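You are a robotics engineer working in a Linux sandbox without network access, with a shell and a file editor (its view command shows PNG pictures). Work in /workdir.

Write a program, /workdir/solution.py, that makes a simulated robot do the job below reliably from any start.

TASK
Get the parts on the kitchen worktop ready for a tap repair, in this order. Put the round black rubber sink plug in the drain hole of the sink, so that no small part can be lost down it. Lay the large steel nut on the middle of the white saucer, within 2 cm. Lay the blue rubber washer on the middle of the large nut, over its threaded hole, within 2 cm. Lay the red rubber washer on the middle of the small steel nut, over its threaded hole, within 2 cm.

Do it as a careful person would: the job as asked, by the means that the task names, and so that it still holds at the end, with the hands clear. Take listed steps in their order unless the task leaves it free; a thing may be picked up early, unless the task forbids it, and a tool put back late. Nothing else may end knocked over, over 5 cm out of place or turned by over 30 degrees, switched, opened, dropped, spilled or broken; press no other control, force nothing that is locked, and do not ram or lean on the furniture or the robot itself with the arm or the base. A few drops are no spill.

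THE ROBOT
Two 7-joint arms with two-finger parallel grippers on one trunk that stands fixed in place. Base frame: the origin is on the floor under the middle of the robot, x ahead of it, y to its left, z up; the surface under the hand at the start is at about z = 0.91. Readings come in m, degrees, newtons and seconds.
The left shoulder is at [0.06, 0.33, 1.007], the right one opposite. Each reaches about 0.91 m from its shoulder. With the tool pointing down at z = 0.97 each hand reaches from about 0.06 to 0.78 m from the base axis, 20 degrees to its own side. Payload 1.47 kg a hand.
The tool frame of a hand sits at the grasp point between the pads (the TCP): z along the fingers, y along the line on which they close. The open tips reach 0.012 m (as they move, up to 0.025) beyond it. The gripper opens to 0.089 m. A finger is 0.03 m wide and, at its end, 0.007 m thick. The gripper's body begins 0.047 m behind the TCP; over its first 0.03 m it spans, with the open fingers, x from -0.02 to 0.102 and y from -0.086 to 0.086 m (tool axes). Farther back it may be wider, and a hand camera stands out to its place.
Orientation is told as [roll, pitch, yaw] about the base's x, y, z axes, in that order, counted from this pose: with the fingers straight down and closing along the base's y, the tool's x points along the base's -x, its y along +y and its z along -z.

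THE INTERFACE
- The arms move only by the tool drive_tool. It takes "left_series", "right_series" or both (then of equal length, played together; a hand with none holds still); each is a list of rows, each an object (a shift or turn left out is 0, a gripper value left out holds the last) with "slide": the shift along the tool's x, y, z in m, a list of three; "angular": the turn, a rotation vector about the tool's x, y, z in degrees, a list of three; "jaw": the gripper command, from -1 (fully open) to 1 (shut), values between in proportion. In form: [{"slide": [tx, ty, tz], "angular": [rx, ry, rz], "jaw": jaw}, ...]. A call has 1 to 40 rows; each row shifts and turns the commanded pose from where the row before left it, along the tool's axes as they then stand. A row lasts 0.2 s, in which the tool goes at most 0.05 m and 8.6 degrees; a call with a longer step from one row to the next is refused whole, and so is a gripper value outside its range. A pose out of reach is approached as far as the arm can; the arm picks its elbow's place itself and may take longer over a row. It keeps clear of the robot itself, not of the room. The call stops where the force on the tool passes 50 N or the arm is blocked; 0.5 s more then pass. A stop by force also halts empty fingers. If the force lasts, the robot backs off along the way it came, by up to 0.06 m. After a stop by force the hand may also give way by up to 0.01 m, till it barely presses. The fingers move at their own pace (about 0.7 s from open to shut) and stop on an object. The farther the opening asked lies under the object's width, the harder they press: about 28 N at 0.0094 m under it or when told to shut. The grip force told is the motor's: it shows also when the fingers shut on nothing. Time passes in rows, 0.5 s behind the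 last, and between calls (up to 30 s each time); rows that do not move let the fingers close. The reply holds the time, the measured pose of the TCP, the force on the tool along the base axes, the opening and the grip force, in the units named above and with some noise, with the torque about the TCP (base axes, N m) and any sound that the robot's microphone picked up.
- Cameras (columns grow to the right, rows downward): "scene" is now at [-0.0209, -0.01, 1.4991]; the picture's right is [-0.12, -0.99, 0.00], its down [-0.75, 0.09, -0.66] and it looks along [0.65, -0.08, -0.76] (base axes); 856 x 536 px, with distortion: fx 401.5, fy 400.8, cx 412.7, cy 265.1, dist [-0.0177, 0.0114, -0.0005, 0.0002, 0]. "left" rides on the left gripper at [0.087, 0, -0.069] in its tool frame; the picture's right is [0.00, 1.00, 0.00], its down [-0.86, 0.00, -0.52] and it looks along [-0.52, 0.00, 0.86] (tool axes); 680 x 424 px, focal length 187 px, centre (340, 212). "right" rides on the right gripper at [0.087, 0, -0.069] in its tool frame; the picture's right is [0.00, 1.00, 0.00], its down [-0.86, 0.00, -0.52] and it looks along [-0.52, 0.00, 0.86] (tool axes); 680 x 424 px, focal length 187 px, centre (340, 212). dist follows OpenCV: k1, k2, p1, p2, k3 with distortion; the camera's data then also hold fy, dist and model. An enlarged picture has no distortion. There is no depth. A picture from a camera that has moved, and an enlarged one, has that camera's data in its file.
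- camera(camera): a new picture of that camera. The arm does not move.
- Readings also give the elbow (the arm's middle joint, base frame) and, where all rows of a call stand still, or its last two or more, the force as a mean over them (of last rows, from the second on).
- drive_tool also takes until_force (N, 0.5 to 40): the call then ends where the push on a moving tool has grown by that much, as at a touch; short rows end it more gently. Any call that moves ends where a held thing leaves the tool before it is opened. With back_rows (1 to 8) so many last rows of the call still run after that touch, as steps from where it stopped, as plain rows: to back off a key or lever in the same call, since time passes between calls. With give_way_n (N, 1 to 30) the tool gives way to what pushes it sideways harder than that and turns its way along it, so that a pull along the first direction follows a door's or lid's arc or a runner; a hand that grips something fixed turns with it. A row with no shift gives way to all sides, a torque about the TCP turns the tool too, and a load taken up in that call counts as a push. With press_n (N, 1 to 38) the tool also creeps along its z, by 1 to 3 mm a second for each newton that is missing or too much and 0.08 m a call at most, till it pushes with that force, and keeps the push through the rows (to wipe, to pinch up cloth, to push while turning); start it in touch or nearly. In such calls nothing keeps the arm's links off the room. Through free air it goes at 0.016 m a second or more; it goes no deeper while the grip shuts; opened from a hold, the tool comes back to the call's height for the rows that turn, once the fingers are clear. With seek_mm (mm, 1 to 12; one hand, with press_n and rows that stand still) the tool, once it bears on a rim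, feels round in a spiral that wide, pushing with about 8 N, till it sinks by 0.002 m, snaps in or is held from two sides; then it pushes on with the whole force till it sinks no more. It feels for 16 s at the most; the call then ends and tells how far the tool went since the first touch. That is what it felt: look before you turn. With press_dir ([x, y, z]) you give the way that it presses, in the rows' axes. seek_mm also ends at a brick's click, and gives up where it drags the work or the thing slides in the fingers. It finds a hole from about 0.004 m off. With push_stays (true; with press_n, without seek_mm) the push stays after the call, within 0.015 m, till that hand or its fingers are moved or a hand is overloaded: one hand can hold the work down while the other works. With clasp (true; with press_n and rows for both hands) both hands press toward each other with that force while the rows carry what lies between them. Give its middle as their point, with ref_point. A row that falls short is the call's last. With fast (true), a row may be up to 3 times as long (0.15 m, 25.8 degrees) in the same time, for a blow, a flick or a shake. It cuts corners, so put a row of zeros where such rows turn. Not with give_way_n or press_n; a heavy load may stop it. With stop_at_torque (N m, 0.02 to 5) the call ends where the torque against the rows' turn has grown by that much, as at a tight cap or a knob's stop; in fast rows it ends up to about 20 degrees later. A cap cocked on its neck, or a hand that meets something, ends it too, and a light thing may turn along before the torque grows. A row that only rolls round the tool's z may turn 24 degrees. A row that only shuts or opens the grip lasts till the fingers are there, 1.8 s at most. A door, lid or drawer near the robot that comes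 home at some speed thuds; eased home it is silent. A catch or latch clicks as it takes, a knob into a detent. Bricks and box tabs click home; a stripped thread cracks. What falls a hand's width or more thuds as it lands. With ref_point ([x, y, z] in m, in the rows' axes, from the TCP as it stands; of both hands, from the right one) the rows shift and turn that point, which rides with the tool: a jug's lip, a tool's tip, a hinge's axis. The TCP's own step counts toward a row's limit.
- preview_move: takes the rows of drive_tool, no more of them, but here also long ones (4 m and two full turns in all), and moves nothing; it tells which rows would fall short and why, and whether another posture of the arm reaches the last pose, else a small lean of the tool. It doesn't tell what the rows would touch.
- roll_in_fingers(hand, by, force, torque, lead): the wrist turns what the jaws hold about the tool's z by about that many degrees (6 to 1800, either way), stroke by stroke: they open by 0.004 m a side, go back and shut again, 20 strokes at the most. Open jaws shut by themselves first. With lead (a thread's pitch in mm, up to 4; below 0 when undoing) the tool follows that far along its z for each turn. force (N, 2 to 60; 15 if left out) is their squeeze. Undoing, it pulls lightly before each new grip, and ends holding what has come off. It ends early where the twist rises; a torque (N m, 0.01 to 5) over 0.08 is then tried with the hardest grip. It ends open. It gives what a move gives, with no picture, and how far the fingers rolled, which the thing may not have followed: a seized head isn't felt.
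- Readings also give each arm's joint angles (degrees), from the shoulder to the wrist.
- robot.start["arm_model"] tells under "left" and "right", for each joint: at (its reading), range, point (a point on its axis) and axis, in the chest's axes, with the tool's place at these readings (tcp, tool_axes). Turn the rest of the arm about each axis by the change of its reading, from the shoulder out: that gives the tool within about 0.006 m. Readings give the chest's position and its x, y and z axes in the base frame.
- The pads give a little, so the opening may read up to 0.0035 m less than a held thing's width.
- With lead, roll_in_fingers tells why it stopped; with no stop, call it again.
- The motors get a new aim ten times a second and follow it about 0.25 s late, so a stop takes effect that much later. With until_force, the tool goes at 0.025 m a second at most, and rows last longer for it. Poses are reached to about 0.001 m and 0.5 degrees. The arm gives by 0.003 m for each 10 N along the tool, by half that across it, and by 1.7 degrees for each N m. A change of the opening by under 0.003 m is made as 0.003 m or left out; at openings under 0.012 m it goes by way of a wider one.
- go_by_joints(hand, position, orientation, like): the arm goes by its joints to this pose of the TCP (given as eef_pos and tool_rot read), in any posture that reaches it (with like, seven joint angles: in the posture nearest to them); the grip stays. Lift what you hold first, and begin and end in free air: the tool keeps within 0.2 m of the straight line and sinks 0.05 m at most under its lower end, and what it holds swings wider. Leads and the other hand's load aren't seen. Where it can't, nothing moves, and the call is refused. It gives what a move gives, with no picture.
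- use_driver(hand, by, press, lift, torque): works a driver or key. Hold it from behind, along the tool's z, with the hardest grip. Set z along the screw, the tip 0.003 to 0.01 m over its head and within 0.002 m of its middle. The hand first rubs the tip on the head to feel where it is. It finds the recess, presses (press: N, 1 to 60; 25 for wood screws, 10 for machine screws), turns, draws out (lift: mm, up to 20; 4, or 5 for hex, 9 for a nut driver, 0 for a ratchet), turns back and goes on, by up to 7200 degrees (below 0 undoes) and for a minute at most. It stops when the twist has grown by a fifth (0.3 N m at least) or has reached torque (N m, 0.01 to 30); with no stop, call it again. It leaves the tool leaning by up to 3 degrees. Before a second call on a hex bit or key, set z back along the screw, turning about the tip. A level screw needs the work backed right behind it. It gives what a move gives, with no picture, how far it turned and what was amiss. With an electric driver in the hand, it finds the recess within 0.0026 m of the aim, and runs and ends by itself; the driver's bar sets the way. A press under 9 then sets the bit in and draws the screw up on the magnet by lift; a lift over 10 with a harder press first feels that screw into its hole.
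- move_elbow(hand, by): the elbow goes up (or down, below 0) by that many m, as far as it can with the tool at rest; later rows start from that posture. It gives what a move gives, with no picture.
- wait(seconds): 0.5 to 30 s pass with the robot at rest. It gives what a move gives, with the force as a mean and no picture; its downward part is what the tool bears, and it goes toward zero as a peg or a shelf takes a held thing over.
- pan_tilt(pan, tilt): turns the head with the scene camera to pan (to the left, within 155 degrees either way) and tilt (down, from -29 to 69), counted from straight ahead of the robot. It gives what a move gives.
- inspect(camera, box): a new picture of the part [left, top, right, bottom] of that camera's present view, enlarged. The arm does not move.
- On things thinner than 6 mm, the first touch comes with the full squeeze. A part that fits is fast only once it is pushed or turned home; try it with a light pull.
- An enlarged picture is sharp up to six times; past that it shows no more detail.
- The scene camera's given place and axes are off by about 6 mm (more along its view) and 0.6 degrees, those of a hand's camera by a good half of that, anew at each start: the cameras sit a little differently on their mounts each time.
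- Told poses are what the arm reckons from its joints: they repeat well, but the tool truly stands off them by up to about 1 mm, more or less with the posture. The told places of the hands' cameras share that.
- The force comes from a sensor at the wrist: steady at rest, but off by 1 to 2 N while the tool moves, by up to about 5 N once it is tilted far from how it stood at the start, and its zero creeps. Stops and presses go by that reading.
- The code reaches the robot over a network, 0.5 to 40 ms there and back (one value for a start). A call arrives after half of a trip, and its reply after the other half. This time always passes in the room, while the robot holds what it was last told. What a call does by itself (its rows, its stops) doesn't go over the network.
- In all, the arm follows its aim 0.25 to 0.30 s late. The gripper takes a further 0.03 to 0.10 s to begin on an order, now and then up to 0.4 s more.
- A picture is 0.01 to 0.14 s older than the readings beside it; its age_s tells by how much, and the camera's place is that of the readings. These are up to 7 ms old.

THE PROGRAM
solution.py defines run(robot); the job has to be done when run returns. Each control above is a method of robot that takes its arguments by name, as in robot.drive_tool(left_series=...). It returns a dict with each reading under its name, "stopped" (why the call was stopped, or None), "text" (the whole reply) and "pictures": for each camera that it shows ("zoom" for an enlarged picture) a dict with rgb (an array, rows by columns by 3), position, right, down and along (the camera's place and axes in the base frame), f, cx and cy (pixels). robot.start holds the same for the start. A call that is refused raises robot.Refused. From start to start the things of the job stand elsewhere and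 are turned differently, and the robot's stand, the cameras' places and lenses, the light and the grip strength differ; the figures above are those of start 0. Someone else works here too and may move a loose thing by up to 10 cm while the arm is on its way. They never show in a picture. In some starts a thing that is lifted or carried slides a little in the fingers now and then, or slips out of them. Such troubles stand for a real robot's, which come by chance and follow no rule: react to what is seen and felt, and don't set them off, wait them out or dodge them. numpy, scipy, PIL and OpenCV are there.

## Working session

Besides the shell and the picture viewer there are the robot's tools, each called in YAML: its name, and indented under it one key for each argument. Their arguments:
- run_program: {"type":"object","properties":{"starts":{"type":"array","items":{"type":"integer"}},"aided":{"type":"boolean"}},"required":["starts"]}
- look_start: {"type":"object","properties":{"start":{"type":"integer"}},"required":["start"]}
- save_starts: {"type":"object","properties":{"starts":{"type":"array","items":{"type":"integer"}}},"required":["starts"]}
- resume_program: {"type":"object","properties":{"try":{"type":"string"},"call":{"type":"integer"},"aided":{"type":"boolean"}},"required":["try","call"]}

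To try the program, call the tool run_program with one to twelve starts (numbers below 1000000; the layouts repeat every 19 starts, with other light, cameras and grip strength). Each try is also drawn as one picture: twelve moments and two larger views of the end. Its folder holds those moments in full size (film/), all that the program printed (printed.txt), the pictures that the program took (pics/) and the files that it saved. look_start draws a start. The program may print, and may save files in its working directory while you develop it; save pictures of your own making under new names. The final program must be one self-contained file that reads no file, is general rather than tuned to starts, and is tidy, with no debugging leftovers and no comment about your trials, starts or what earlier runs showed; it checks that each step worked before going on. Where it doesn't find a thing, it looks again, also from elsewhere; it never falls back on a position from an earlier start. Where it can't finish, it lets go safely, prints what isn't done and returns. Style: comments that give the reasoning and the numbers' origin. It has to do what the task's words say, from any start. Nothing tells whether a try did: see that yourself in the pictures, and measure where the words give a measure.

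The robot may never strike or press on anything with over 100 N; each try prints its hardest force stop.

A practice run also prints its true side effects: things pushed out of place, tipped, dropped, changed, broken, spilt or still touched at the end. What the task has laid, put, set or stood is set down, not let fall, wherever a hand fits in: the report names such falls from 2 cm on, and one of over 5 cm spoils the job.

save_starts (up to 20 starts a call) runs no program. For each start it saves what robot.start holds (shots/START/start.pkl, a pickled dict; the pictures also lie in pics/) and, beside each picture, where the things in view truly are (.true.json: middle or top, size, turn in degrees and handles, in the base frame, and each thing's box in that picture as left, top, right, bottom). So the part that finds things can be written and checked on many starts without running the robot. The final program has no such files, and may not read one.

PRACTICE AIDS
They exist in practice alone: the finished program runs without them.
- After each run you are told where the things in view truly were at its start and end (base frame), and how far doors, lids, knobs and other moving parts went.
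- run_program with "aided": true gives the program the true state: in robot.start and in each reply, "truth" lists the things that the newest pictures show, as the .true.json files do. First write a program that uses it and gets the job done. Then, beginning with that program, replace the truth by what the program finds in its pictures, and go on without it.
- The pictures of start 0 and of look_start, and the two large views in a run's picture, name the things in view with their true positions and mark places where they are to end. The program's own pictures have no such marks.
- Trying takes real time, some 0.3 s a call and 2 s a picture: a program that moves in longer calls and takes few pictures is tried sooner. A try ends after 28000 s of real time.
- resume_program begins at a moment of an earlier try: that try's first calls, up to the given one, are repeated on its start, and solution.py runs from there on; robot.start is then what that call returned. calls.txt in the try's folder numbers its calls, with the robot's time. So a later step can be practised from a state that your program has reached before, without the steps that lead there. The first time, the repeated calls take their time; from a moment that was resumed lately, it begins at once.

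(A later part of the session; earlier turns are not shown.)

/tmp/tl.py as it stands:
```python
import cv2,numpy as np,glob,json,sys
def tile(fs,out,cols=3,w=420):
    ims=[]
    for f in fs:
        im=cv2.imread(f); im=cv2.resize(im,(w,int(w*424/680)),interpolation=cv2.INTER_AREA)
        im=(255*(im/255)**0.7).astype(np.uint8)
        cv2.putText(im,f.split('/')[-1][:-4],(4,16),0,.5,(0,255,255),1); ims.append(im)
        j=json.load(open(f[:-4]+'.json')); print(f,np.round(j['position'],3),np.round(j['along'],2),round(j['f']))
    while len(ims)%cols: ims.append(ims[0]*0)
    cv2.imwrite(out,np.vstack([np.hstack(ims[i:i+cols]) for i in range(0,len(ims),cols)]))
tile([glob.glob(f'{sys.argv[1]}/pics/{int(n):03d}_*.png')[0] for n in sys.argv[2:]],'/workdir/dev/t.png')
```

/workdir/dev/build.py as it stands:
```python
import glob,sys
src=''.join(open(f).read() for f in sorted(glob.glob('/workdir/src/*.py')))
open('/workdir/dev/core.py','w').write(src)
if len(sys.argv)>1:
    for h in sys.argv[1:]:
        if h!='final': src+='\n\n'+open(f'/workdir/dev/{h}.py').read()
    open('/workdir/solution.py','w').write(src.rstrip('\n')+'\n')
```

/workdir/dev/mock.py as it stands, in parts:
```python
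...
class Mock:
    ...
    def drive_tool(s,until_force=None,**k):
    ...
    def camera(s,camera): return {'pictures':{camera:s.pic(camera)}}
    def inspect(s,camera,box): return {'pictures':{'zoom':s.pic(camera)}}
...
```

View /workdir/dev/t.png

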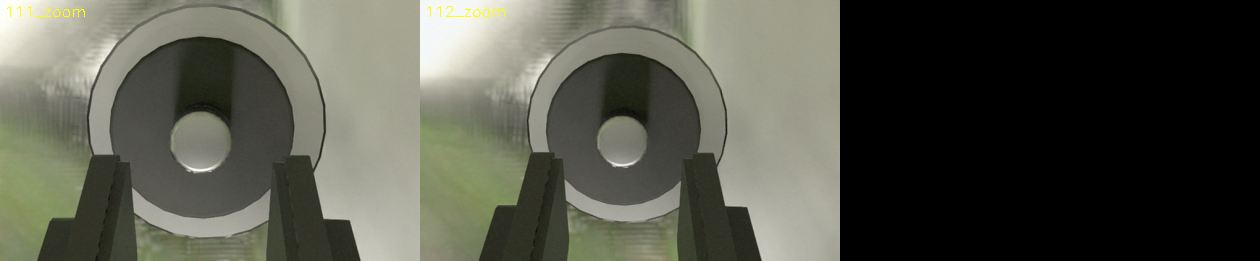

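```bash
cd /workdir; cat src/40_things.py; cat dev/check.py dev/verb.py dev/log.py; cat dev/calls.py dev/q.py
```

```text
# --------------------------------------------------------------------------------------------------
# The loose things and how they are held. Sizes were measured in enlarged pictures.
# --------------------------------------------------------------------------------------------------

@dataclass(frozen=True)
class Grasp:
    width: float        # of the part between the fingers
    opening: float      # of the fingers on their way down
    squeeze: float      # how much under the width they are asked to shut: 8 N on rubber, 28 N on steel
    ledge: float        # height of what the open fingertips come down on
    gap: float          # by which the fingertips rise again; off a thin ring they would ride over it
    slant: float        # by how much the edge of a tilted fingertip may rise where it holds
    tilts: range        # degrees
    tilt_cost: float    # metres of room that a radian less of tilt is worth
    rolls: tuple = (0,)
    shares: tuple = (0,)    # places along the pads, from -1 to 1
    narrowed: float = 0     # opening at which they feel down again, in case they have met a step


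@dataclass(frozen=True)
class Kind:
    name: str
    radius: float
    height: float
    outlines: tuple     # the level outlines by which it is known: distance from its axis, height
    colour: str
    least_fit: float    # between the fit that it has in pictures and that of other shapes of its colour
    sides: int = 0      # 0 if it is round
    top: tuple = ()     # where other things may lie on it: distances from its axis, heights there
    leans: tuple = (0, 0)   # degrees between which it may lean after a fall
    grasp: Grasp = None


@dataclass
class Sighting:
    foot: np.ndarray    # the middle of its underside
    turn: float = 0.0   # heading that a flat of a nut faces
    size: float = 1.0   # over 1 if it looks larger, and so is nearer, than was supposed
    fit: float = 1.0    # share of its outlines that the picture bore out
    lean: np.ndarray = field(default_factory=partial(np.zeros, 3))      # a rotation vector, from level

    @property
    def axes(self):
        return Rotation.from_rotvec(self.lean).as_matrix()

    @property
    def tilt(self):
        return np.linalg.norm(self.lean)


# The plug is taken by its knob, which allows the steep tilts that get under and behind the tap.
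PLUG = Kind("sink plug", 0.027, 0.026, ((0.026, 0.005), (0.0076, 0.0245)), "black", 0.4, leans=(0, 25),
            grasp=Grasp(0.015, 0.028, 0.009, 0.007, 0, 0.008, range(-35, 66, 10), 0.004, (-25, 0, 25)))
# On its back it rests on knob and rim, leaning by 46 degrees, and is taken across the disc.
TIPPED_PLUG = Kind("tipped plug", 0.027, 0.005, ((0.0255, 0.005),), "black", 0.6, leans=(38, 55),
                   grasp=Grasp(0.053, 0.07, 0.007, -0.015, 0, 0.003, range(20, 81, 10), -0.05))
LARGE_NUT = Kind("large nut", 0.0145, 0.013, ((0.0126, 0.0125), (0.006, 0.0125)), "steel", 0.4, sides=6,
                 top=((0, 0.0135), (0.013, 0.013)), leans=(0, 35),
                 grasp=Grasp(0.025, 0.041, 0.009, 0, 0.004, 0.004, range(-30, 31, 10), 0.08))
# On its side it can be gripped in just one direction. The fingers come in tilted, to turn it flat.
STANDING_NUT = Kind("standing nut", 0.0145, 0.024, (), "steel", 0.58, sides=2,
                    grasp=replace(LARGE_NUT.grasp, tilts=range(30, 61, 10), tilt_cost=-0.02))
SMALL_NUT = Kind("small nut", 0.009, 0.008, ((0.008, 0.0075), (0.0036, 0.0075)), "steel", 0.52, sides=6,
                 top=((0, 0.0085), (0.008, 0.008)))
RING_GRASP = partial(Grasp, squeeze=0.0036, ledge=0, gap=0, slant=0.0015, tilts=range(-32, 33, 8),
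                     tilt_cost=0.08, shares=(-0.6, 0, 0.6))
BLUE_WASHER = Kind("blue washer", 0.0175, 0.003, ((0.0175, 0.002), (0.0069, 0.002)), "blue", 0.3,
                   leans=(0, 48), grasp=RING_GRASP(0.0342, 0.048, narrowed=0.0385))
RED_WASHER = Kind("red washer", 0.012, 0.003, ((0.0118, 0.002), (0.0046, 0.002)), "red", 0.3,
                  leans=(0, 48), grasp=RING_GRASP(0.0228, 0.037, narrowed=0.027))
SAUCER = Kind("saucer", 0.06, 0.018, ((0.0585, 0.0145), (0.0343, 0.0045)), "white", 0.3,
              top=((0.037, 0.038, 0.06), (0.0045, 0.0088, 0.018)))      # floor, step and slope, as felt
DRAIN = Kind("drain", 0.035, 0.0, ((0.0343, 0.0), (0.0207, 0.0)), "steel", 0.35, top=((0.035,), (0.0,)))
# The key tag is no part of the job, but the fingers must miss it.
KEY_TAG = Kind("key tag", 0.016, 0.003, ((0.0155, 0.002),), "green", 0.5)

WASHERS = (BLUE_WASHER, RED_WASHER)
TIPPED = {PLUG: TIPPED_PLUG, LARGE_NUT: STANDING_NUT}           # how they may land after a fall
LOOSE = (PLUG, SAUCER, LARGE_NUT, SMALL_NUT, *WASHERS, KEY_TAG)

# A thing, where it goes, and how far off the middle it may lie. That is less than the task's 0.02,
# so that the plug covers the whole hole and the washers lie firmly over the threads.
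Step = namedtuple("Step", "kind target tolerance")
STEPS = (Step(PLUG, DRAIN, 0.005), Step(LARGE_NUT, SAUCER, 0.01),
         Step(BLUE_WASHER, LARGE_NUT, 0.008), Step(RED_WASHER, SMALL_NUT, 0.006))

FEEL = 0.008            # the last stretch, which is made straight down and by touch
HOVER = 0.036           # from here the hand's camera has the thing in the middle of its picture
HEADINGS = np.arange(0, 360, 15)


def all_stances(headings, tilts, rolls=(0,), shares=(0,)):
    """Ways to hold a thing: rows of heading, tilt, roll, and where along the pads it sits (-1 to 1)."""
    return np.stack(np.meshgrid(headings, tilts, rolls, shares), -1).reshape(-1, 4) * (DEG, DEG, DEG, 1)


def upright(tilt):
    """The axis of a held thing, in the tool's axes; the pads square it up, whatever the roll."""
    return np.stack([np.sin(tilt), 0 * tilt, -np.cos(tilt)], -1)


def foot_in_tool(kind, stances):
    """Where the foot of a well-held thing is, in the tool's axes.

    A tilted fingertip has one corner lowest; the thing has to be near enough to that corner
    for the pad to reach down its side. Of two rolled fingers, one comes down before the other.
    """
    grasp, (_, tilt, roll, share) = kind.grasp, stances.T
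    way, rise = np.where(tilt < 0, -1, 1), np.abs(np.tan(tilt)) + 1e-6
    first, last = -grasp.slant * rise, np.minimum(FINGER_WIDTH * np.cos(tilt), grasp.slant / rise)
    ahead = (way * (first + last) + share * (last - first)) / 2
    below = grasp.ledge + grasp.gap + (grasp.opening / 2 + FINGER_TIP) * np.abs(np.sin(roll))
    return np.stack([ahead * np.cos(tilt) - below * np.sin(tilt) - way * FINGER_WIDTH / 2, 0 * tilt,
                     ahead * np.sin(tilt) + below * np.cos(tilt) + tip_length(grasp.width)], -1)


def approaches(kind, place, stances, held=None):
    """For each stance: the pose to hover at, halfway, where feeling begins, and with the thing in place."""
    empty = held is None
    held = foot_in_tool(kind, stances) if empty else held
    axes = place.axes @ tool_axes(np.insert(stances[:, :3], [0, 0, 0], 0, axis=1))
    gripped = 0.75 * kind.height                # the height at which rolled fingers straddle it
    middle = np.einsum("nij,nj->ni", axes, held + gripped * upright(stances[:, 1]))
    poses = as_poses(place.foot + gripped * place.axes[:, 2] - middle, axes)
    # Back out along the fingers, but rise enough to travel even when they lie nearly flat.
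    back = -HOVER * axes[..., 2]
    back[:, 2] = np.maximum(back[:, 2], 0.024)
    hover = shifted(poses, 0.005 * UP + back)
    # A held thing may have slid down in the fingers, so feeling begins higher with one.
    near = shifted(poses, (1 if empty else 2) * FEEL * UP)
    return np.stack([hover, (hover + near) / 2, near, poses], 1)


def squared(kind, sighting, stances):
    """The stances turned by as little as it takes for the pads to meet two flats of a nut."""
    stances = np.array(stances)
    if kind.sides:
        pitch = 2 * np.pi / kind.sides
        stances[..., 0] -= (stances[..., 0] - sighting.turn) % pitch - pitch / 2
    return stances


def fingertips(poses, grasp):
    """Points (poses, points, 3) that the fingertips sweep as they close."""
    outer = (grasp.narrowed or grasp.opening) / 2 + FINGER_TIP
    points = np.array([(x * FINGER_WIDTH, side * y, tip_length(grasp.width)) for side in (-1, 1)
                       for x in np.linspace(-0.5, 0.5, 9) for y in (grasp.width / 2, outer)])
    return poses[:, None, :3] + points @ tool_axes(poses).swapaxes(1, 2)


def finger_room(poses, opening, neighbours):
    """Room between the fingertips and (kind, sighting) pairs; those are seen closely, so it counts triple."""
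    axes = tool_axes(poses)
    tips = poses[:, :3] + tip_length(opening) * axes[..., 2]
    room = np.full(len(poses), AMPLE_ROOM)
    for kind, sighting in neighbours:
        offset = (sighting.foot - tips) * (1, 1, 0)
        across = np.abs((offset * axes[..., 1]).sum(1))
        along = np.sqrt(np.maximum((offset ** 2).sum(1) - across ** 2, 0))
        outer = opening / 2 + FINGER_TIP + 0.4 * kind.height
        distance = np.hypot(np.maximum(along - FINGER_WIDTH / 2, 0), np.maximum(across - outer, 0))
        room = np.minimum(room, LEAST_ROOM + 3 * (distance - kind.radius))
    return room


# prints every sighting next to the truth (aided runs); the program itself does not use the truth
_NAMES={'sink plug':'sink plug','tipped plug':'sink plug','large nut':'m sixteen nut','small nut':'m ten nut','blue washer':'trap washer','red washer':'hose washer','saucer':'saucer','key tag':'key tag','drain':'sink outlet'}
_spot = spot
def spot(picture, kind, around, reach, *a, **k):
    s = _spot(picture, kind, around, reach, *a, **k)
    QUERIES.append((picture['call'], kind.name, np.array(around), reach, np.array(picture['position']), s and (s.foot, s.turn, s.size, s.fit, s.lean)))
    return s
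_travel = Hand.travel
def _tr(self, options, merits, fall=None):
    i = _travel(self, options, merits, fall); o = options[i][0]
    print('  #%d' % len(self.robot.log), self.name[0], (o[:3] - self.kitchen.origin).round(3), np.degrees(o[3:]).round(), 'm %.3f' % merits[i], file=open('verb.txt', 'a'))
    return i
Hand.travel = _tr
import pickle as _pickle, time as _time
class _Logged:
    def __init__(s, robot):
        s._r = robot; s.start = robot.start; s.Refused = robot.Refused; s.log = []; s.T = {}; s.note('start', {}, robot.start)
    def note(s, name, args, reply):
        for t in reply.get('truth') or []: s.T[t['name']] = t
        for p in (reply.get('pictures') or {}).values():
            p['truth'] = {t['name']: t for t in reply.get('truth') or []}; p['call'] = len(s.log)
        s.log.append((name, args, {k: ({c: {a: b for a, b in p.items() if a != 'rgb'} for c, p in v.items()} if k == 'pictures' and v else v) for k, v in reply.items()}))
    def __getattr__(s, name):
        def call(**args):
            reply = getattr(s._r, name)(**args); s.note(name, args, reply); return reply
        return call
_run = run
QUERIES = []
def run(robot):
    r = _Logged(robot); t = _time.time()
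    try: _run(r)
    finally:
        _pickle.dump({'log': r.log, 'queries': QUERIES}, open('log.pkl', 'wb')); print('cpu', round(_time.process_time()), 'wall', round(_time.time() - t))
import pickle,sys,glob,numpy as np
np.set_printoptions(suppress=True,linewidth=200)
d=glob.glob(f'/workdir/runs/{sys.argv[1]}*')[0]
L=pickle.load(open(d+'/log.pkl','rb'))['log']
a,b=(int(sys.argv[2]),int(sys.argv[3])) if len(sys.argv)>2 else (0,len(L))
for i,(n,ar,r) in list(enumerate(L))[a:b+1]:
    h='left' if 'left_series' in ar or ar.get('hand')=='left' else 'right'
    T=[(t['centre'],t['tilt']) for t in r.get('truth') or [] if len(sys.argv)>4 and sys.argv[4] in t['name'] and 'tilt' in t]
    if n in('drive_tool','move_elbow'):
        rows=ar.get(h+'_series',[])
        print(i,'%.0f'%r['t'],h[0],len(rows),('jaw' if rows and 'jaw' in rows[0] else ar.get('until_force','')),np.round(r[h+'_eef_pos'],4),np.round(r[h+'_tool_rot']),*(['q',np.round(r[h+'_joint angles']).astype(int)] if len(sys.argv)<5 else []),'w',r[h+'_width'],'G',r[h+'_grip_force'],'F',np.round(r[h+'_force'],1),(r['stopped'] or '').split(':')[-1][:45].split(';')[0],*T)
    else: print(i,n,ar.get('camera',''),*T)
"q.py RUN name a b: the sightings of one kind between two calls"
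import sys; sys.path.insert(0,'/workdir/dev')
from data import *
a,b=int(sys.argv[3]),int(sys.argv[4])
for p in pictures(sys.argv[1]):
    for c,n,around,reach,eye,s in p['queries']:
        if sys.argv[2] in n and a<=c<=b:
            t=p['T'].get(NAMES[n]); k=KINDS[n]
            if s:
                g=Sighting(*s); e=g.foot+g.axes[:,2]*k.height/2
                if t: e=(e-t['centre'])*1000
            print(p['id'],c,p['cam'][0],n if not sys.argv[2] else '',reach,s and f'{"err" if t else "at"} {e.round(1 if t else 4)} lean {(g.lean[:2]/DEG).round()} size {g.size:.3f} fit {g.fit:.2f}',*(['true tilt',t.get('tilt')] if t else []))
```

```bash
cd /workdir; python3 dev/build.py log check verb; python3 /tmp/tl.py runs/056_start306 $(ls runs/056_start306/pics/*.png | sed 's/.*\///; s/_.*//' | awk '$1>=80 && $1<=103 {printf "%d ", $1}')
```

```text
runs/056_start306/pics/082_zoom.png [ 0.463 -0.247  1.05 ] [-0.51  0.02 -0.86] 954
runs/056_start306/pics/083_zoom.png [ 0.463 -0.248  1.05 ] [-0.51  0.03 -0.86] 800
runs/056_start306/pics/086_zoom.png [ 0.46  -0.248  1.05 ] [-0.51  0.03 -0.86] 804
runs/056_start306/pics/095_zoom.png [ 0.536 -0.399  1.054] [-0.52  0.06 -0.85] 421
runs/056_start306/pics/096_zoom.png [ 0.536 -0.399  1.054] [-0.52  0.06 -0.85] 425
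runs/056_start306/pics/097_zoom.png [ 0.536 -0.399  1.054] [-0.52  0.06 -0.85] 1114
runs/056_start306/pics/100_zoom.png [ 0.556 -0.401  1.041] [-0.52  0.06 -0.85] 187
runs/056_start306/pics/102_scene.png [-0.033 -0.054  1.508] [ 0.58 -0.46 -0.68] 411
runs/056_start306/pics/103_zoom.png [-0.033 -0.054  1.508] [ 0.58 -0.46 -0.68] 2388
```

run_program:
  starts: [306]
  aided: true

```text
start 306: the program ran to its end; ended at 218 s after 166 calls; force stops 0; side effects: none; picture: runs/057_start306/film.png
truly, at the start (base frame, m): sink plug middle [0.714, 0.096, 0.925], turned -53.0 degrees; sink outlet top [0.525, 0.345, 0.767], turned -90.0 degrees; m sixteen nut middle [0.373, -0.243, 0.916], turned 148.0 degrees; saucer middle [0.47, -0.392, 0.919], turned 152.0 degrees; trap washer middle [0.351, -0.359, 0.911], turned -56.0 degrees; hose washer middle [0.264, -0.225, 0.911], turned -105.0 degrees; m ten nut middle [0.441, -0.261, 0.914], turned 135.0 degrees; key tag middle [0.357, -0.41, 0.911], turned 0.0 degrees; sponge middle [0.582, 0.6, 0.926]; bottle cap middle [0.715, 0.6, 1.165], turned -48.0 degrees; washing-up liquid bottle middle [0.715, 0.6, 1.04], turned -48.0 degrees; dishwasher start key middle [0.248, -0.315, 0.815], slid to -0.0 (shut 0.0, open 0.003); soap pump middle [0.791, 0.555, 1.125], slid to -0.0 (shut 0.0, open 0.013); hand soap bottle middle [0.798, 0.574, 1.001], turned -20.0 degrees; tap lever middle [0.623, 0.026, 1.064], turned to -0.0 degrees (shut 0.0, open 28.0); tea towel middle [0.021, 0.615, 1.019], its own corners [[0.029, 0.648, 0.643], [0.017, 0.59, 0.647], [-0.019, 0.6, 1.242], [0.023, 0.649, 1.228]], 4% lying open
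truly, at the end (base frame, m): sink plug middle [0.523, 0.344, 0.78], turned 7.0 degrees; sink outlet top [0.525, 0.345, 0.767], turned -90.0 degrees; m sixteen nut middle [0.469, -0.392, 0.921], turned 145.0 degrees; saucer middle [0.47, -0.392, 0.919], turned 152.0 degrees; trap washer middle [0.469, -0.392, 0.929], turned -21.0 degrees; hose washer middle [0.442, -0.261, 0.919], turned -107.0 degrees; m ten nut middle [0.441, -0.261, 0.914], turned 135.0 degrees; key tag middle [0.357, -0.41, 0.911], turned 0.0 degrees; dishwasher start key middle [0.248, -0.315, 0.815], slid to -0.0 (shut 0.0, open 0.003); sponge middle [0.582, 0.6, 0.926]; cutlery drawer middle [0.448, -0.74, 0.797], slid to 0.0 (shut 0.0, open 0.42); kettle switch middle [0.58, -0.707, 0.948], turned to 0.0 degrees (shut 0.0, open 14.0); washing-up liquid bottle middle [0.715, 0.6, 1.04], turned -48.0 degrees
truly, parts that move: dishwasher start key slides from 0 (shut) to 3 (open) mm: -0 at the start, -0 to -0 on the way, -0 at the end; soap pump slides from 0 (shut) to 13 (open) mm: -0 at the start, -0 to -0 on the way, -0 at the end; tap lever turns from 0 (shut) to 28 (open) degrees: -0 at the start, -0 to -0 on the way, -0 at the end; kettle switch turns from 0 (shut) to 14 (open) degrees: 0 at the start, 0 to 0 on the way, 0 at the end; kettle lid turns from 0 (shut) to 82 (open) degrees: -0 at the start, -0 to -0 on the way, -0 at the end; cutlery drawer slides from 0 (shut) to 420 (open) mm: 0 at the start, 0 to 0 on the way, 0 at the end; dishwasher rinse key slides from 0 (shut) to 3 (open) mm: -0 at the start, -0 to -0 on the way, -0 at the end; dishwasher quick key slides from 0 (shut) to 3 (open) mm: -0 at the start, -0 to -0 on the way, -0 at the end
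The sink plug is on the drain, 0.002 m from its middle.
The large nut is on the saucer, 0.001 m from its middle.
The blue washer is on the large nut, 0.001 m from its middle.
The red washer is on the small nut, 0.001 m from its middle.
cpu 39 wall 200
```

```bash
cd /workdir; python3 /tmp/tl.py runs/056_start306 86 95 96 97 100 103; cat > solution.py <<'E'
def run(robot):
    s = robot.start
    print({k: s[k] for k in s if k.startswith('right_') and 'joint' not in k}, s.get('stopped'), s.get('t'))
    print((s.get('text') or '')[:900])
    r = robot.camera(camera='right')
    for t in r.get('truth') or []:
        if any(w in t['name'] for w in ('saucer', 'nut')): print(t['name'], t.get('centre'), t.get('tilt'))
E
```

```text
runs/056_start306/pics/086_zoom.png [ 0.46  -0.248  1.05 ] [-0.51  0.03 -0.86] 804
runs/056_start306/pics/095_zoom.png [ 0.536 -0.399  1.054] [-0.52  0.06 -0.85] 421
runs/056_start306/pics/096_zoom.png [ 0.536 -0.399  1.054] [-0.52  0.06 -0.85] 425
runs/056_start306/pics/097_zoom.png [ 0.536 -0.399  1.054] [-0.52  0.06 -0.85] 1114
runs/056_start306/pics/100_zoom.png [ 0.556 -0.401  1.041] [-0.52  0.06 -0.85] 187
runs/056_start306/pics/103_zoom.png [-0.033 -0.054  1.508] [ 0.58 -0.46 -0.68] 2388
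```

resume_program:
  try: "056_start306"
  call: 81
  aided: true

```text
start 306: the program ran to its end; ended at 134 s after 1 calls; force stops 0; side effects: nut is still touched; picture: runs/058_start306/film.png
truly, at the start (base frame, m): sink plug middle [0.714, 0.096, 0.925], turned -53.0 degrees; sink outlet top [0.525, 0.345, 0.767], turned -90.0 degrees; m sixteen nut middle [0.373, -0.243, 0.916], turned 148.0 degrees; saucer middle [0.47, -0.392, 0.919], turned 152.0 degrees; trap washer middle [0.351, -0.359, 0.911], turned -56.0 degrees; hose washer middle [0.264, -0.225, 0.911], turned -105.0 degrees; m ten nut middle [0.441, -0.261, 0.914], turned 135.0 degrees; key tag middle [0.357, -0.41, 0.911], turned 0.0 degrees; sponge middle [0.582, 0.6, 0.926]; bottle cap middle [0.715, 0.6, 1.165], turned -48.0 degrees; washing-up liquid bottle middle [0.715, 0.6, 1.04], turned -48.0 degrees; dishwasher start key middle [0.248, -0.315, 0.815], slid to -0.0 (shut 0.0, open 0.003); soap pump middle [0.791, 0.555, 1.125], slid to -0.0 (shut 0.0, open 0.013); hand soap bottle middle [0.798, 0.574, 1.001], turned -20.0 degrees; tap lever middle [0.623, 0.026, 1.064], turned to -0.0 degrees (shut 0.0, open 28.0); tea towel middle [0.021, 0.615, 1.019], its own corners [[0.029, 0.648, 0.643], [0.017, 0.59, 0.647], [-0.019, 0.6, 1.242], [0.023, 0.649, 1.228]], 4% lying open
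truly, at the end (base frame, m): sink plug middle [0.524, 0.344, 0.78], turned 9.0 degrees; sink outlet top [0.525, 0.345, 0.767], turned -90.0 degrees; m sixteen nut middle [0.449, -0.39, 0.963], turned 151.0 degrees; saucer middle [0.47, -0.392, 0.919], turned 152.0 degrees; trap washer middle [0.351, -0.359, 0.911], turned -56.0 degrees; hose washer middle [0.264, -0.225, 0.911], turned -105.0 degrees; m ten nut middle [0.441, -0.261, 0.914], turned 135.0 degrees; key tag middle [0.357, -0.41, 0.911], turned 0.0 degrees; dishwasher start key middle [0.248, -0.315, 0.815], slid to -0.0 (shut 0.0, open 0.003); tea towel middle [0.021, 0.615, 1.019], its own corners [[0.029, 0.648, 0.643], [0.017, 0.59, 0.647], [-0.019, 0.6, 1.242], [0.023, 0.649, 1.228]], 4% lying open; sponge middle [0.582, 0.6, 0.926]; kettle cord middle [0.747, -0.266, 0.945]; kettle base middle [0.66, -0.635, 0.921], turned -78.0 degrees; kettle middle [0.666, -0.664, 1.03], turned -78.0 degrees; kettle lid middle [0.661, -0.639, 1.136], turned to -0.0 degrees (shut 0.0, open 82.0); cutlery drawer middle [0.448, -0.74, 0.797], slid to 0.0 (shut 0.0, open 0.42)
truly, parts that move: dishwasher start key slides from 0 (shut) to 3 (open) mm: -0 at the start, -0 to -0 on the way, -0 at the end; soap pump slides from 0 (shut) to 13 (open) mm: -0 at the start, -0 to -0 on the way, -0 at the end; tap lever turns from 0 (shut) to 28 (open) degrees: -0 at the start, -0 to -0 on the way, -0 at the end; kettle switch turns from 0 (shut) to 14 (open) degrees: 0 at the start, 0 to 0 on the way, 0 at the end; kettle lid turns from 0 (shut) to 82 (open) degrees: -0 at the start, -0 to -0 on the way, -0 at the end; cutlery drawer slides from 0 (shut) to 420 (open) mm: 0 at the start, 0 to 0 on the way, 0 at the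 end; dishwasher door turns from 0 (shut) to 89 (open) degrees: 0 at the start, 0 to 0 on the way, 0 at the end
{'right_eef_pos': [0.4492, -0.3893, 0.9849], 'right_tool_rot': [-0.2, -0.2, 174.0], 'right_force': [0.0, 0.3, -0.4], 'right_wrist_torque': [-0.04, 0.0, 0.0], 'right_width': 0.0284, 'right_grip_force': 27.7, 'right_elbow': [0.0402, -0.2969, 1.3021]} None 133.5
5.97 times; it has an f, cx and cy of its own
m sixteen nut [0.449, -0.39, 0.963] 1
saucer [0.47, -0.392, 0.919] 0
m ten nut [0.441, -0.261, 0.914] 0
```

resume_program:
  try: "056_start306"
  call: 82
  aided: true

```text
start 306: the program ran to its end; ended at 136 s after 1 calls; force stops 0; side effects: saucer was pushed out of place; m sixteen nut was let fall 3 cm into its place; picture: runs/059_start306/film.png
truly, at the start (base frame, m): sink plug middle [0.714, 0.096, 0.925], turned -53.0 degrees; sink outlet top [0.525, 0.345, 0.767], turned -90.0 degrees; m sixteen nut middle [0.373, -0.243, 0.916], turned 148.0 degrees; saucer middle [0.47, -0.392, 0.919], turned 152.0 degrees; trap washer middle [0.351, -0.359, 0.911], turned -56.0 degrees; hose washer middle [0.264, -0.225, 0.911], turned -105.0 degrees; m ten nut middle [0.441, -0.261, 0.914], turned 135.0 degrees; key tag middle [0.357, -0.41, 0.911], turned 0.0 degrees; sponge middle [0.582, 0.6, 0.926]; bottle cap middle [0.715, 0.6, 1.165], turned -48.0 degrees; washing-up liquid bottle middle [0.715, 0.6, 1.04], turned -48.0 degrees; dishwasher start key middle [0.248, -0.315, 0.815], slid to -0.0 (shut 0.0, open 0.003); soap pump middle [0.791, 0.555, 1.125], slid to -0.0 (shut 0.0, open 0.013); hand soap bottle middle [0.798, 0.574, 1.001], turned -20.0 degrees; tap lever middle [0.623, 0.026, 1.064], turned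 to -0.0 degrees (shut 0.0, open 28.0); tea towel middle [0.021, 0.615, 1.019], its own corners [[0.029, 0.648, 0.643], [0.017, 0.59, 0.647], [-0.019, 0.6, 1.242], [0.023, 0.649, 1.228]], 4% lying open
truly, at the end (base frame, m): m sixteen nut middle [0.438, -0.331, 0.921], turned 162.0 degrees; saucer middle [0.446, -0.341, 0.919], turned 156.0 degrees; trap washer middle [0.351, -0.359, 0.911], turned -56.0 degrees; hose washer middle [0.264, -0.225, 0.911], turned -105.0 degrees; m ten nut middle [0.441, -0.261, 0.914], turned 135.0 degrees; key tag middle [0.357, -0.41, 0.911], turned 0.0 degrees; tea towel middle [0.021, 0.615, 1.019], its own corners [[0.029, 0.648, 0.643], [0.017, 0.59, 0.647], [-0.019, 0.6, 1.242], [0.023, 0.649, 1.228]], 4% lying open; dishwasher start key middle [0.248, -0.315, 0.815], slid to -0.0 (shut 0.0, open 0.003); kettle cord middle [0.747, -0.266, 0.945]; kettle base middle [0.66, -0.635, 0.921], turned -78.0 degrees; kettle middle [0.666, -0.664, 1.03], turned -78.0 degrees; kettle lid middle [0.661, -0.639, 1.136], turned to -0.0 degrees (shut 0.0, open 82.0); cutlery drawer middle [0.448, -0.74, 0.797], slid to 0.0 (shut 0.0, open 0.42); checked hand towel middle [-0.108, 0.621, 1.023], its own corners [[-0.215, 0.61, 0.655], [-0.053, 0.595, 0.656], [-0.126, 0.571, 1.222], [-0.098, 0.649, 1.219]], 5% lying open
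truly, parts that move: dishwasher start key slides from 0 (shut) to 3 (open) mm: -0 at the start, -0 to -0 on the way, -0 at the end; soap pump slides from 0 (shut) to 13 (open) mm: -0 at the start, -0 to -0 on the way, -0 at the end; tap lever turns from 0 (shut) to 28 (open) degrees: -0 at the start, -0 to -0 on the way, -0 at the end; kettle lid turns from 0 (shut) to 82 (open) degrees: -0 at the start, -0 to -0 on the way, -0 at the end; cutlery drawer slides from 0 (shut) to 420 (open) mm: 0 at the start, 0 to 0 on the way, 0 at the end
{'right_eef_pos': [0.4693, -0.3906, 0.9717], 'right_tool_rot': [-0.2, -0.2, 174.0], 'right_force': [0.1, 0.2, 0.0], 'right_wrist_torque': [-0.03, 0.02, 0.01], 'right_width': 0.0165, 'right_grip_force': 0.1, 'right_elbow': [0.0622, -0.309, 1.3041]} stopped in row 3 (right hand): the held thing left the tool; the commanded pose is now the measured one 136.2
t: 136.2
left_eef_pos: [0.2805, 0.5197, 1.0192]
left_tool_rot: [0.2, -0.1, 179.9]
left_force: [0.1, 0.0, -0.2]
left_wrist_torque: [0.01, 0.01, 0.01]
left_width: 0.0275
left_grip_force: 0.1
left_joint angles: [-45.2, -37.3, 3.5, 140.9, 2.2, 76.5, -43.0]
left_elbow: [-0.0332, 0.232, 1.272]
right_eef_pos: [0.4693, -0.3906, 0.9717]
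right_tool_rot: [-0.2, -0.2, 174.0]
right_force: [0.1, 0.2, 0.0]
right_wrist_torque: [-0.03, 0.02, 0.01]
right_width: 0.0165
right_grip_force: 0.1
right_joint angles: [-31.3, -11.3, 21.5, 127.4, 4.8, 63.5, -6.4]
right_elbow: [0.0622, -0.309, 1.3041]
right joints allow a turn about the tool's z of: [230.0, -170.0]
chest position: [-0.0, 0.0001, 1.0068]
chest axes: [[1.0, 0.0, 0.0], [0.0, 1.0, 0.0], [0.0, 0.0, 1.0]]
head pan, tilt: [-62.5, 32.6]
stopped in row 3 (right hand): the held thing left the tool; the commanded pose is now the measured one
m sixteen nut [0.438, -0.331, 0.921] 0
saucer [0.446, -0.341, 0.919] 0
m ten nut [0.441, -0.261, 0.914] 0
```

View /workdir/dev/t.png

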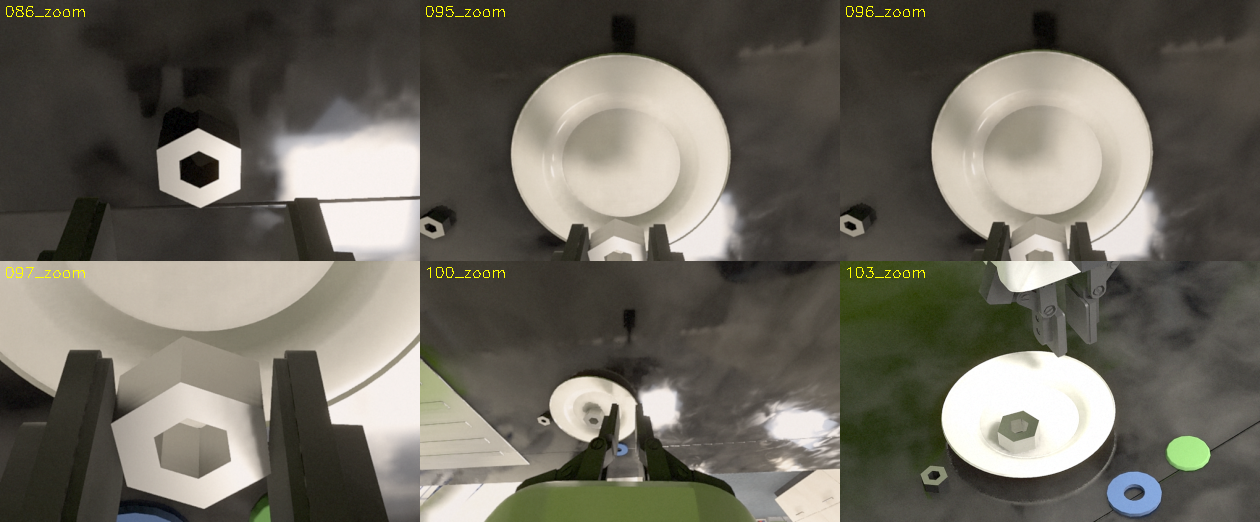

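```bash
cd /workdir; cat src/30_hand.py; ls runs/059_start306 runs/056_start306/film
```

```text
# --------------------------------------------------------------------------------------------------
# Moving a hand
# --------------------------------------------------------------------------------------------------

TOOL_AT_REST = np.diag([-1.0, 1.0, -1.0])       # the tool's axes at roll, pitch and yaw zero
BRISK, GENTLE, CREEP = 0.028, 0.01, 0.003       # strides of a row; 0.03 is the longest turn allowed
TOUCH = 2.5                                     # N, just over the force sensor's error in motion
BUMP = 10                                       # N, over its error with the tool tilted far as well
CAREFUL_ROOM = 0.02                             # with less room, a leg goes slowly and feels for a bump


class Hand:
    """One arm and its gripper. The readings are shared with the other hand and kept up to date."""

    def __init__(self, robot, readings, name, kitchen):
        self.robot, self.readings, self.name, self.kitchen = robot, readings, name, kitchen
        self.side = 1 if name == "left" else -1
        self.arm = Arm(readings["arm_model"][name], readings["chest position"], self.side)
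        self.other = None
        self.aim = self.pose                    # the commanded pose, from which rows count
        self.way_in = None                      # the corners of its last long way
        self.parked = False
        self.asked = FULL_OPENING
        self.camera_error = np.zeros(3)
        self.camera_fit = 0.2                   # how well the fingers bore that out; chance gives 0.1
        self.load = np.zeros((0, 4))            # balls round a held thing, in the tool's axes

    def reading(self, what):
        return np.array(self.readings[f"{self.name}_{what}"], float)

    @property
    def position(self):
        return self.reading("eef_pos")

    @property
    def axes(self):
        return Rotation.from_euler("xyz", self.reading("tool_rot") * DEG).as_matrix() @ TOOL_AT_REST

    @property
    def eye(self):
        return self.position + self.axes @ CAMERA_IN_TOOL

    @property
    def pose(self):
        return as_poses(self.position, self.axes)

    @property
    def joints(self):
        return self.reading("joint angles") * DEG

    @property
    def opening(self):
        return float(self.reading("width"))

    @property
    def holding(self):
        """Empty fingers reach the opening that was asked; the least squeeze used is 0.004."""
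        return self.opening > self.asked + 0.0015

    def balls(self):
        centres, radii, _ = self.arm.balls(self.joints[None], finger_balls(self.opening))
        return np.column_stack([centres[0], radii])

    def planner(self, opening=None, alone=False):
        """Alone, it counts on the other arm to make way, which that arm's shoulder cannot do."""
        fingers = np.vstack([finger_balls(opening or self.opening), self.load])
        return Planner(self.kitchen, self.arm, self.joints, self.pose, fingers,
                       [(*self.other.arm.shoulder, SHOULDER_RADIUS)] if alone else self.other.balls())

    def drive(self, rows, **options):
        """Play the rows, 40 to a call, and return why they were stopped, or None."""
        self.parked = False
        for first in range(0, len(rows), 40):
            try:
                reply = self.robot.drive_tool(**{f"{self.name}_series": rows[first:first + 40]}, **options)
            except self.robot.Refused as why:
                return f"refused: {why}"
            self.readings.update(reply)
            if reply["stopped"]:
                return reply["stopped"]
        return None

    def set_opening(self, opening):
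        if opening != self.asked:
            self.asked = opening
            self.drive([{"jaw": 1 - 2 * opening / FULL_OPENING}])

    def glide(self, goal, step, **options):
        """Go straight to a pose, turning the shorter way, and return why it stopped, or None."""
        start = goal - between(self.aim, goal)
        poses = subdivide(np.array([[start, goal]]), step)[0]
        axes = tool_axes(poses)
        slides = np.einsum("nij,ni->nj", axes[:-1], np.diff(poses[:, :3], axis=0))
        turns = Rotation.from_matrix(axes[:-1].swapaxes(1, 2) @ axes[1:]).as_rotvec() / DEG
        rows = []
        for slide, turn in zip(slides, turns):
            parts = int(np.linalg.norm(turn) / 8.5) + 1
            rows += parts * [{"slide": (slide / parts).tolist(), "angular": (turn / parts).tolist()}]
        stopped = self.drive(rows, **options)
        # After a stop the robot counts from the place on the line that the tool got to.
        line = np.linspace(start, goal, 400)
        self.aim = line[stride(between(line, self.pose)).argmin() if stopped else -1]
        return stopped

    def go(self, goal, careful=True):
        """Go straight to a pose through free air; back off and complain if something is in the way."""
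        start, held = self.aim, self.holding
        stopped = self.glide(goal, GENTLE, until_force=BUMP) if careful else self.glide(goal, BRISK)
        if stopped and not (held and not self.holding):
            back = between(self.aim, start)
            self.glide(self.aim + back * min(1, 0.02 / (stride(back) + 1e-6)), GENTLE)
        # Taking over a share of a small miss keeps the rows' rounding from adding up.
        miss = between(self.aim, self.pose)
        self.aim = self.aim + miss * (0.3 if stride(miss) < 0.004 else 1)
        if held and not self.holding:
            raise Setback("it slipped out of the fingers")
        if stopped:
            raise Blocked(f"the {self.name} hand was stopped on its way ({stopped})")
        if stride(miss) > 0.01:
            raise Blocked(f"the {self.name} hand fell short of its aim")

    def feel_down(self, depth, force=TOUCH):
        """Sink by up to this depth, and tell whether something was touched."""
        return self.glide(shifted(self.aim, -depth * UP), CREEP, until_force=force) is not None

    def travel(self, options, merits, fall=None):
        """Go to the first pose of the best option that a way leads to, and return its index."""
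        planner = self.planner()
        merits = np.array(merits, float)
        for _ in range(4):
            if merits.max() == -np.inf:
                break
            best = merits.argmax()
            corners = planner.route(options[best], self.way_in, fall)
            if corners is not None:
                if stride(corners[-1] - corners[0]) > 0.08:
                    self.way_in = corners
                for corner, room in planner.legs(corners):
                    self.go(corner, careful=room < CAREFUL_ROOM or not self.kitchen.surveyed)
                return best
            # Options much like this one would be shut off in the same way.
            goals = planner.unwound(options[:, 0])
            merits[stride(goals - goals[best]) < 0.08] = -np.inf
        raise NoWay(f"no clear way for the {self.name} hand")

    def park(self):
        """Draw the hand back to its own side, with the wrist unwound and the elbow up."""
        if self.parked:
            return
        options = np.array([[[x, self.side * y, z, turn * DEG, 0, 0]] for x in (0.22, 0.28, 0.34)
                            for y in (0.12, 0.2, 0.28, 0.36, 0.44, 0.52) for z in (1.02, 1.1)
                            for turn in range(-120, 121, 40)])
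        room = self.planner().rate(options)
        aside = self.side * options[:, 0, 1] - options[:, 0, 0]
        self.travel(options, merit(room, 0.02 * aside - 0.002 * np.abs(options[:, 0, 3])))
        if abs(self.joints[2]) < 90 * DEG:
            self.readings.update(self.robot.move_elbow(hand=self.name, by=0.1))
        self.parked = True


def merit(room, liking, least=LEAST_ROOM):
    """Rank options by their room plus a liking, in metres of room that it is worth."""
    return np.where(room >= least, room + liking, -np.inf)


runs/056_start306/film:
00_0s.png
01_34s.png
02_58s.png
03_77s.png
04_95s.png
05_121s.png
06_141s.png
07_180s.png
08_211s.png
09_231s.png
10_236s.png
11_275s.png

runs/059_start306:
calls.txt
film
film.png
pics
printed.txt
solution.py
```

```bash
cd /workdir; cat > solution.py <<'E'
import numpy as np
from scipy.spatial.transform import Rotation
def run(robot):
    s = robot.start
    def show(tag, d=None):
        r = robot.inspect(camera='right', box=[200, 100, 480, 275])
        print(tag, d and (d['t'], d['right_eef_pos'], d['right_width'], d['right_force'], (d['stopped'] or '')[:60]), [(t['name'][:9], t.get('centre'), t.get('tilt')) for t in r.get('truth') or [] if any(w in t['name'] for w in ('saucer', 'sixteen'))])
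    show('start')
    A = Rotation.from_euler('xyz', np.radians(s['right_tool_rot'])).as_matrix() @ np.diag([-1., 1, -1])
    d = A.T @ (np.array([0.4693, -0.3906, 0.9717]) - s['right_eef_pos'])
    for i in range(8):
        r = robot.drive_tool(right_series=[{'slide': (d / 8).tolist()}])
        show(i, r)
    for i in range(3):
        show('w', robot.wait(seconds=0.5))
E
```

```text
(no output)
```

resume_program:
  try: "056_start306"
  call: 81
  aided: true

```text
start 306: the program ran to its end; ended at 143 s after 23 calls; force stops 0; side effects: none; picture: runs/060_start306/film.png
truly, at the start (base frame, m): sink plug middle [0.714, 0.096, 0.925], turned -53.0 degrees; sink outlet top [0.525, 0.345, 0.767], turned -90.0 degrees; m sixteen nut middle [0.373, -0.243, 0.916], turned 148.0 degrees; saucer middle [0.47, -0.392, 0.919], turned 152.0 degrees; trap washer middle [0.351, -0.359, 0.911], turned -56.0 degrees; hose washer middle [0.264, -0.225, 0.911], turned -105.0 degrees; m ten nut middle [0.441, -0.261, 0.914], turned 135.0 degrees; key tag middle [0.357, -0.41, 0.911], turned 0.0 degrees; sponge middle [0.582, 0.6, 0.926]; bottle cap middle [0.715, 0.6, 1.165], turned -48.0 degrees; washing-up liquid bottle middle [0.715, 0.6, 1.04], turned -48.0 degrees; dishwasher start key middle [0.248, -0.315, 0.815], slid to -0.0 (shut 0.0, open 0.003); soap pump middle [0.791, 0.555, 1.125], slid to -0.0 (shut 0.0, open 0.013); hand soap bottle middle [0.798, 0.574, 1.001], turned -20.0 degrees; tap lever middle [0.623, 0.026, 1.064], turned to -0.0 degrees (shut 0.0, open 28.0); tea towel middle [0.021, 0.615, 1.019], its own corners [[0.029, 0.648, 0.643], [0.017, 0.59, 0.647], [-0.019, 0.6, 1.242], [0.023, 0.649, 1.228]], 4%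 lying open
truly, at the end (base frame, m): m sixteen nut middle [0.456, -0.377, 0.921], turned 156.0 degrees; saucer middle [0.47, -0.392, 0.919], turned 152.0 degrees; trap washer middle [0.351, -0.359, 0.911], turned -56.0 degrees; hose washer middle [0.264, -0.225, 0.911], turned -105.0 degrees; m ten nut middle [0.441, -0.261, 0.914], turned 135.0 degrees; key tag middle [0.357, -0.41, 0.911], turned 0.0 degrees; tea towel middle [0.021, 0.615, 1.019], its own corners [[0.029, 0.648, 0.643], [0.017, 0.59, 0.647], [-0.019, 0.6, 1.242], [0.023, 0.649, 1.228]], 4% lying open; dishwasher start key middle [0.248, -0.315, 0.815], slid to -0.0 (shut 0.0, open 0.003); kettle cord middle [0.747, -0.266, 0.945]; kettle base middle [0.66, -0.635, 0.921], turned -78.0 degrees; kettle middle [0.666, -0.664, 1.03], turned -78.0 degrees; kettle lid middle [0.661, -0.639, 1.136], turned to -0.0 degrees (shut 0.0, open 82.0); cutlery drawer middle [0.448, -0.74, 0.797], slid to 0.0 (shut 0.0, open 0.42); checked hand towel middle [-0.108, 0.621, 1.023], its own corners [[-0.215, 0.61, 0.655], [-0.053, 0.595, 0.656], [-0.126, 0.571, 1.222], [-0.098, 0.649, 1.219]], 5% lying open
truly, parts that move: dishwasher start key slides from 0 (shut) to 3 (open) mm: -0 at the start, -0 to -0 on the way, -0 at the end; soap pump slides from 0 (shut) to 13 (open) mm: -0 at the start, -0 to -0 on the way, -0 at the end; tap lever turns from 0 (shut) to 28 (open) degrees: -0 at the start, -0 to -0 on the way, -0 at the end; kettle lid turns from 0 (shut) to 82 (open) degrees: -0 at the start, -0 to -0 on the way, -0 at the end; cutlery drawer slides from 0 (shut) to 420 (open) mm: 0 at the start, 0 to 0 on the way, 0 at the end
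start None [('m sixteen', [0.449, -0.39, 0.963], 1), ('saucer', [0.47, -0.392, 0.919], 0)]
0 (135.1, [0.4518, -0.3901, 0.9825], 0.0284, [-0.2, 0.3, -0.2], '') [('m sixteen', [0.452, -0.39, 0.961], 1), ('saucer', [0.47, -0.392, 0.919], 0)]
1 (135.8, [0.4547, -0.3904, 0.9807], 0.0284, [0.2, 0.3, -0.5], '') [('m sixteen', [0.455, -0.391, 0.959], 1), ('saucer', [0.47, -0.392, 0.919], 0)]
2 (136.6, [0.4575, -0.3904, 0.98], 0.0231, [0.1, 0.6, 0.0], '') [('m sixteen', [0.456, -0.386, 0.93], 36), ('saucer', [0.47, -0.392, 0.919], 0)]
3 (136.9, [0.4576, -0.3904, 0.9796], 0.0165, [0.0, 0.2, 0.4], 'stopped in row 1 (right hand): the held thing left the tool;') [('m sixteen', [0.456, -0.377, 0.921], 0), ('saucer', [0.47, -0.392, 0.919], 0)]
4 (137.7, [0.4602, -0.3904, 0.9781], 0.0165, [0.0, 0.3, 0.0], '') [('m sixteen', [0.456, -0.377, 0.921], 0), ('saucer', [0.47, -0.392, 0.919], 0)]
5 (138.4, [0.4628, -0.3904, 0.9765], 0.0165, [-0.1, 0.2, 0.0], '') [('m sixteen', [0.456, -0.377, 0.921], 0), ('saucer', [0.47, -0.392, 0.919], 0)]
6 (139.2, [0.4653, -0.3903, 0.9745], 0.0165, [-0.1, 0.3, 0.0], '') [('m sixteen', [0.456, -0.377, 0.921], 0), ('saucer', [0.47, -0.392, 0.919], 0)]
7 (139.9, [0.4678, -0.3905, 0.9738], 0.0165, [-0.1, 0.4, 0.2], '') [('m sixteen', [0.456, -0.377, 0.921], 0), ('saucer', [0.47, -0.392, 0.919], 0)]
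w (140.9, [0.4678, -0.3905, 0.9738], 0.0165, [-0.3, 0.4, 0.1], '') [('m sixteen', [0.456, -0.377, 0.921], 0), ('saucer', [0.47, -0.392, 0.919], 0)]
w (141.9, [0.4678, -0.3905, 0.9738], 0.0165, [0.0, 0.5, 0.3], '') [('m sixteen', [0.456, -0.377, 0.921], 0), ('saucer', [0.47, -0.392, 0.919], 0)]
w (142.9, [0.4678, -0.3905, 0.9738], 0.0165, [-0.2, 0.3, 0.3], '') [('m sixteen', [0.456, -0.377, 0.921], 0), ('saucer', [0.47, -0.392, 0.919], 0)]
```

```bash
cd /workdir; cat > solution.py <<'E'
def run(robot):
    for i in range(5):
        r = robot.inspect(camera='right', box=[150, 100, 480, 305])
        print([(t['name'][:9], t.get('centre'), t.get('tilt')) for t in r.get('truth') or [] if any(w in t['name'] for w in ('saucer', 'sixteen'))])
        print(robot.wait(seconds=0.5)['t'])
E
```

```text
(no output)
```

resume_program:
  try: "056_start306"
  call: 82
  aided: true

```text
start 306: the program ran to its end; ended at 141 s after 10 calls; force stops 0; side effects: saucer was pushed out of place; m sixteen nut was let fall 3 cm into its place; picture: runs/061_start306/film.png
truly, at the start (base frame, m): sink plug middle [0.714, 0.096, 0.925], turned -53.0 degrees; sink outlet top [0.525, 0.345, 0.767], turned -90.0 degrees; m sixteen nut middle [0.373, -0.243, 0.916], turned 148.0 degrees; saucer middle [0.47, -0.392, 0.919], turned 152.0 degrees; trap washer middle [0.351, -0.359, 0.911], turned -56.0 degrees; hose washer middle [0.264, -0.225, 0.911], turned -105.0 degrees; m ten nut middle [0.441, -0.261, 0.914], turned 135.0 degrees; key tag middle [0.357, -0.41, 0.911], turned 0.0 degrees; sponge middle [0.582, 0.6, 0.926]; bottle cap middle [0.715, 0.6, 1.165], turned -48.0 degrees; washing-up liquid bottle middle [0.715, 0.6, 1.04], turned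 -48.0 degrees; dishwasher start key middle [0.248, -0.315, 0.815], slid to -0.0 (shut 0.0, open 0.003); soap pump middle [0.791, 0.555, 1.125], slid to -0.0 (shut 0.0, open 0.013); hand soap bottle middle [0.798, 0.574, 1.001], turned -20.0 degrees; tap lever middle [0.623, 0.026, 1.064], turned to -0.0 degrees (shut 0.0, open 28.0); tea towel middle [0.021, 0.615, 1.019], its own corners [[0.029, 0.648, 0.643], [0.017, 0.59, 0.647], [-0.019, 0.6, 1.242], [0.023, 0.649, 1.228]], 4% lying open
truly, at the end (base frame, m): m sixteen nut middle [0.436, -0.325, 0.921], turned 163.0 degrees; saucer middle [0.446, -0.341, 0.919], turned 156.0 degrees; trap washer middle [0.351, -0.359, 0.911], turned -56.0 degrees; hose washer middle [0.264, -0.225, 0.911], turned -105.0 degrees; m ten nut middle [0.441, -0.261, 0.914], turned 135.0 degrees; key tag middle [0.357, -0.41, 0.911], turned 0.0 degrees; tea towel middle [0.021, 0.615, 1.019], its own corners [[0.029, 0.648, 0.643], [0.017, 0.59, 0.647], [-0.019, 0.6, 1.242], [0.023, 0.649, 1.228]], 4% lying open; dishwasher start key middle [0.248, -0.315, 0.815], slid to -0.0 (shut 0.0, open 0.003); kettle cord middle [0.747, -0.266, 0.945]; kettle base middle [0.66, -0.635, 0.921], turned -78.0 degrees; kettle middle [0.666, -0.664, 1.03], turned -78.0 degrees; kettle lid middle [0.661, -0.639, 1.136], turned to -0.0 degrees (shut 0.0, open 82.0); cutlery drawer middle [0.448, -0.74, 0.797], slid to 0.0 (shut 0.0, open 0.42); checked hand towel middle [-0.108, 0.621, 1.023], its own corners [[-0.215, 0.61, 0.655], [-0.053, 0.595, 0.656], [-0.126, 0.571, 1.222], [-0.098, 0.649, 1.219]], 5% lying open
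truly, parts that move: dishwasher start key slides from 0 (shut) to 3 (open) mm: -0 at the start, -0 to -0 on the way, -0 at the end; soap pump slides from 0 (shut) to 13 (open) mm: -0 at the start, -0 to -0 on the way, -0 at the end; tap lever turns from 0 (shut) to 28 (open) degrees: -0 at the start, -0 to -0 on the way, -0 at the end; kettle lid turns from 0 (shut) to 82 (open) degrees: -0 at the start, -0 to -0 on the way, -0 at the end; cutlery drawer slides from 0 (shut) to 420 (open) mm: 0 at the start, 0 to 0 on the way, 0 at the end
[('m sixteen', [0.438, -0.331, 0.921], 0), ('saucer', [0.446, -0.341, 0.919], 0)]
137.2
[('m sixteen', [0.436, -0.325, 0.921], 0), ('saucer', [0.446, -0.341, 0.919], 0)]
138.2
[('m sixteen', [0.436, -0.325, 0.921], 0), ('saucer', [0.446, -0.341, 0.919], 0)]
139.2
[('m sixteen', [0.436, -0.325, 0.921], 0), ('saucer', [0.446, -0.341, 0.919], 0)]
140.2
[('m sixteen', [0.436, -0.325, 0.921], 0), ('saucer', [0.446, -0.341, 0.919], 0)]
141.2
```

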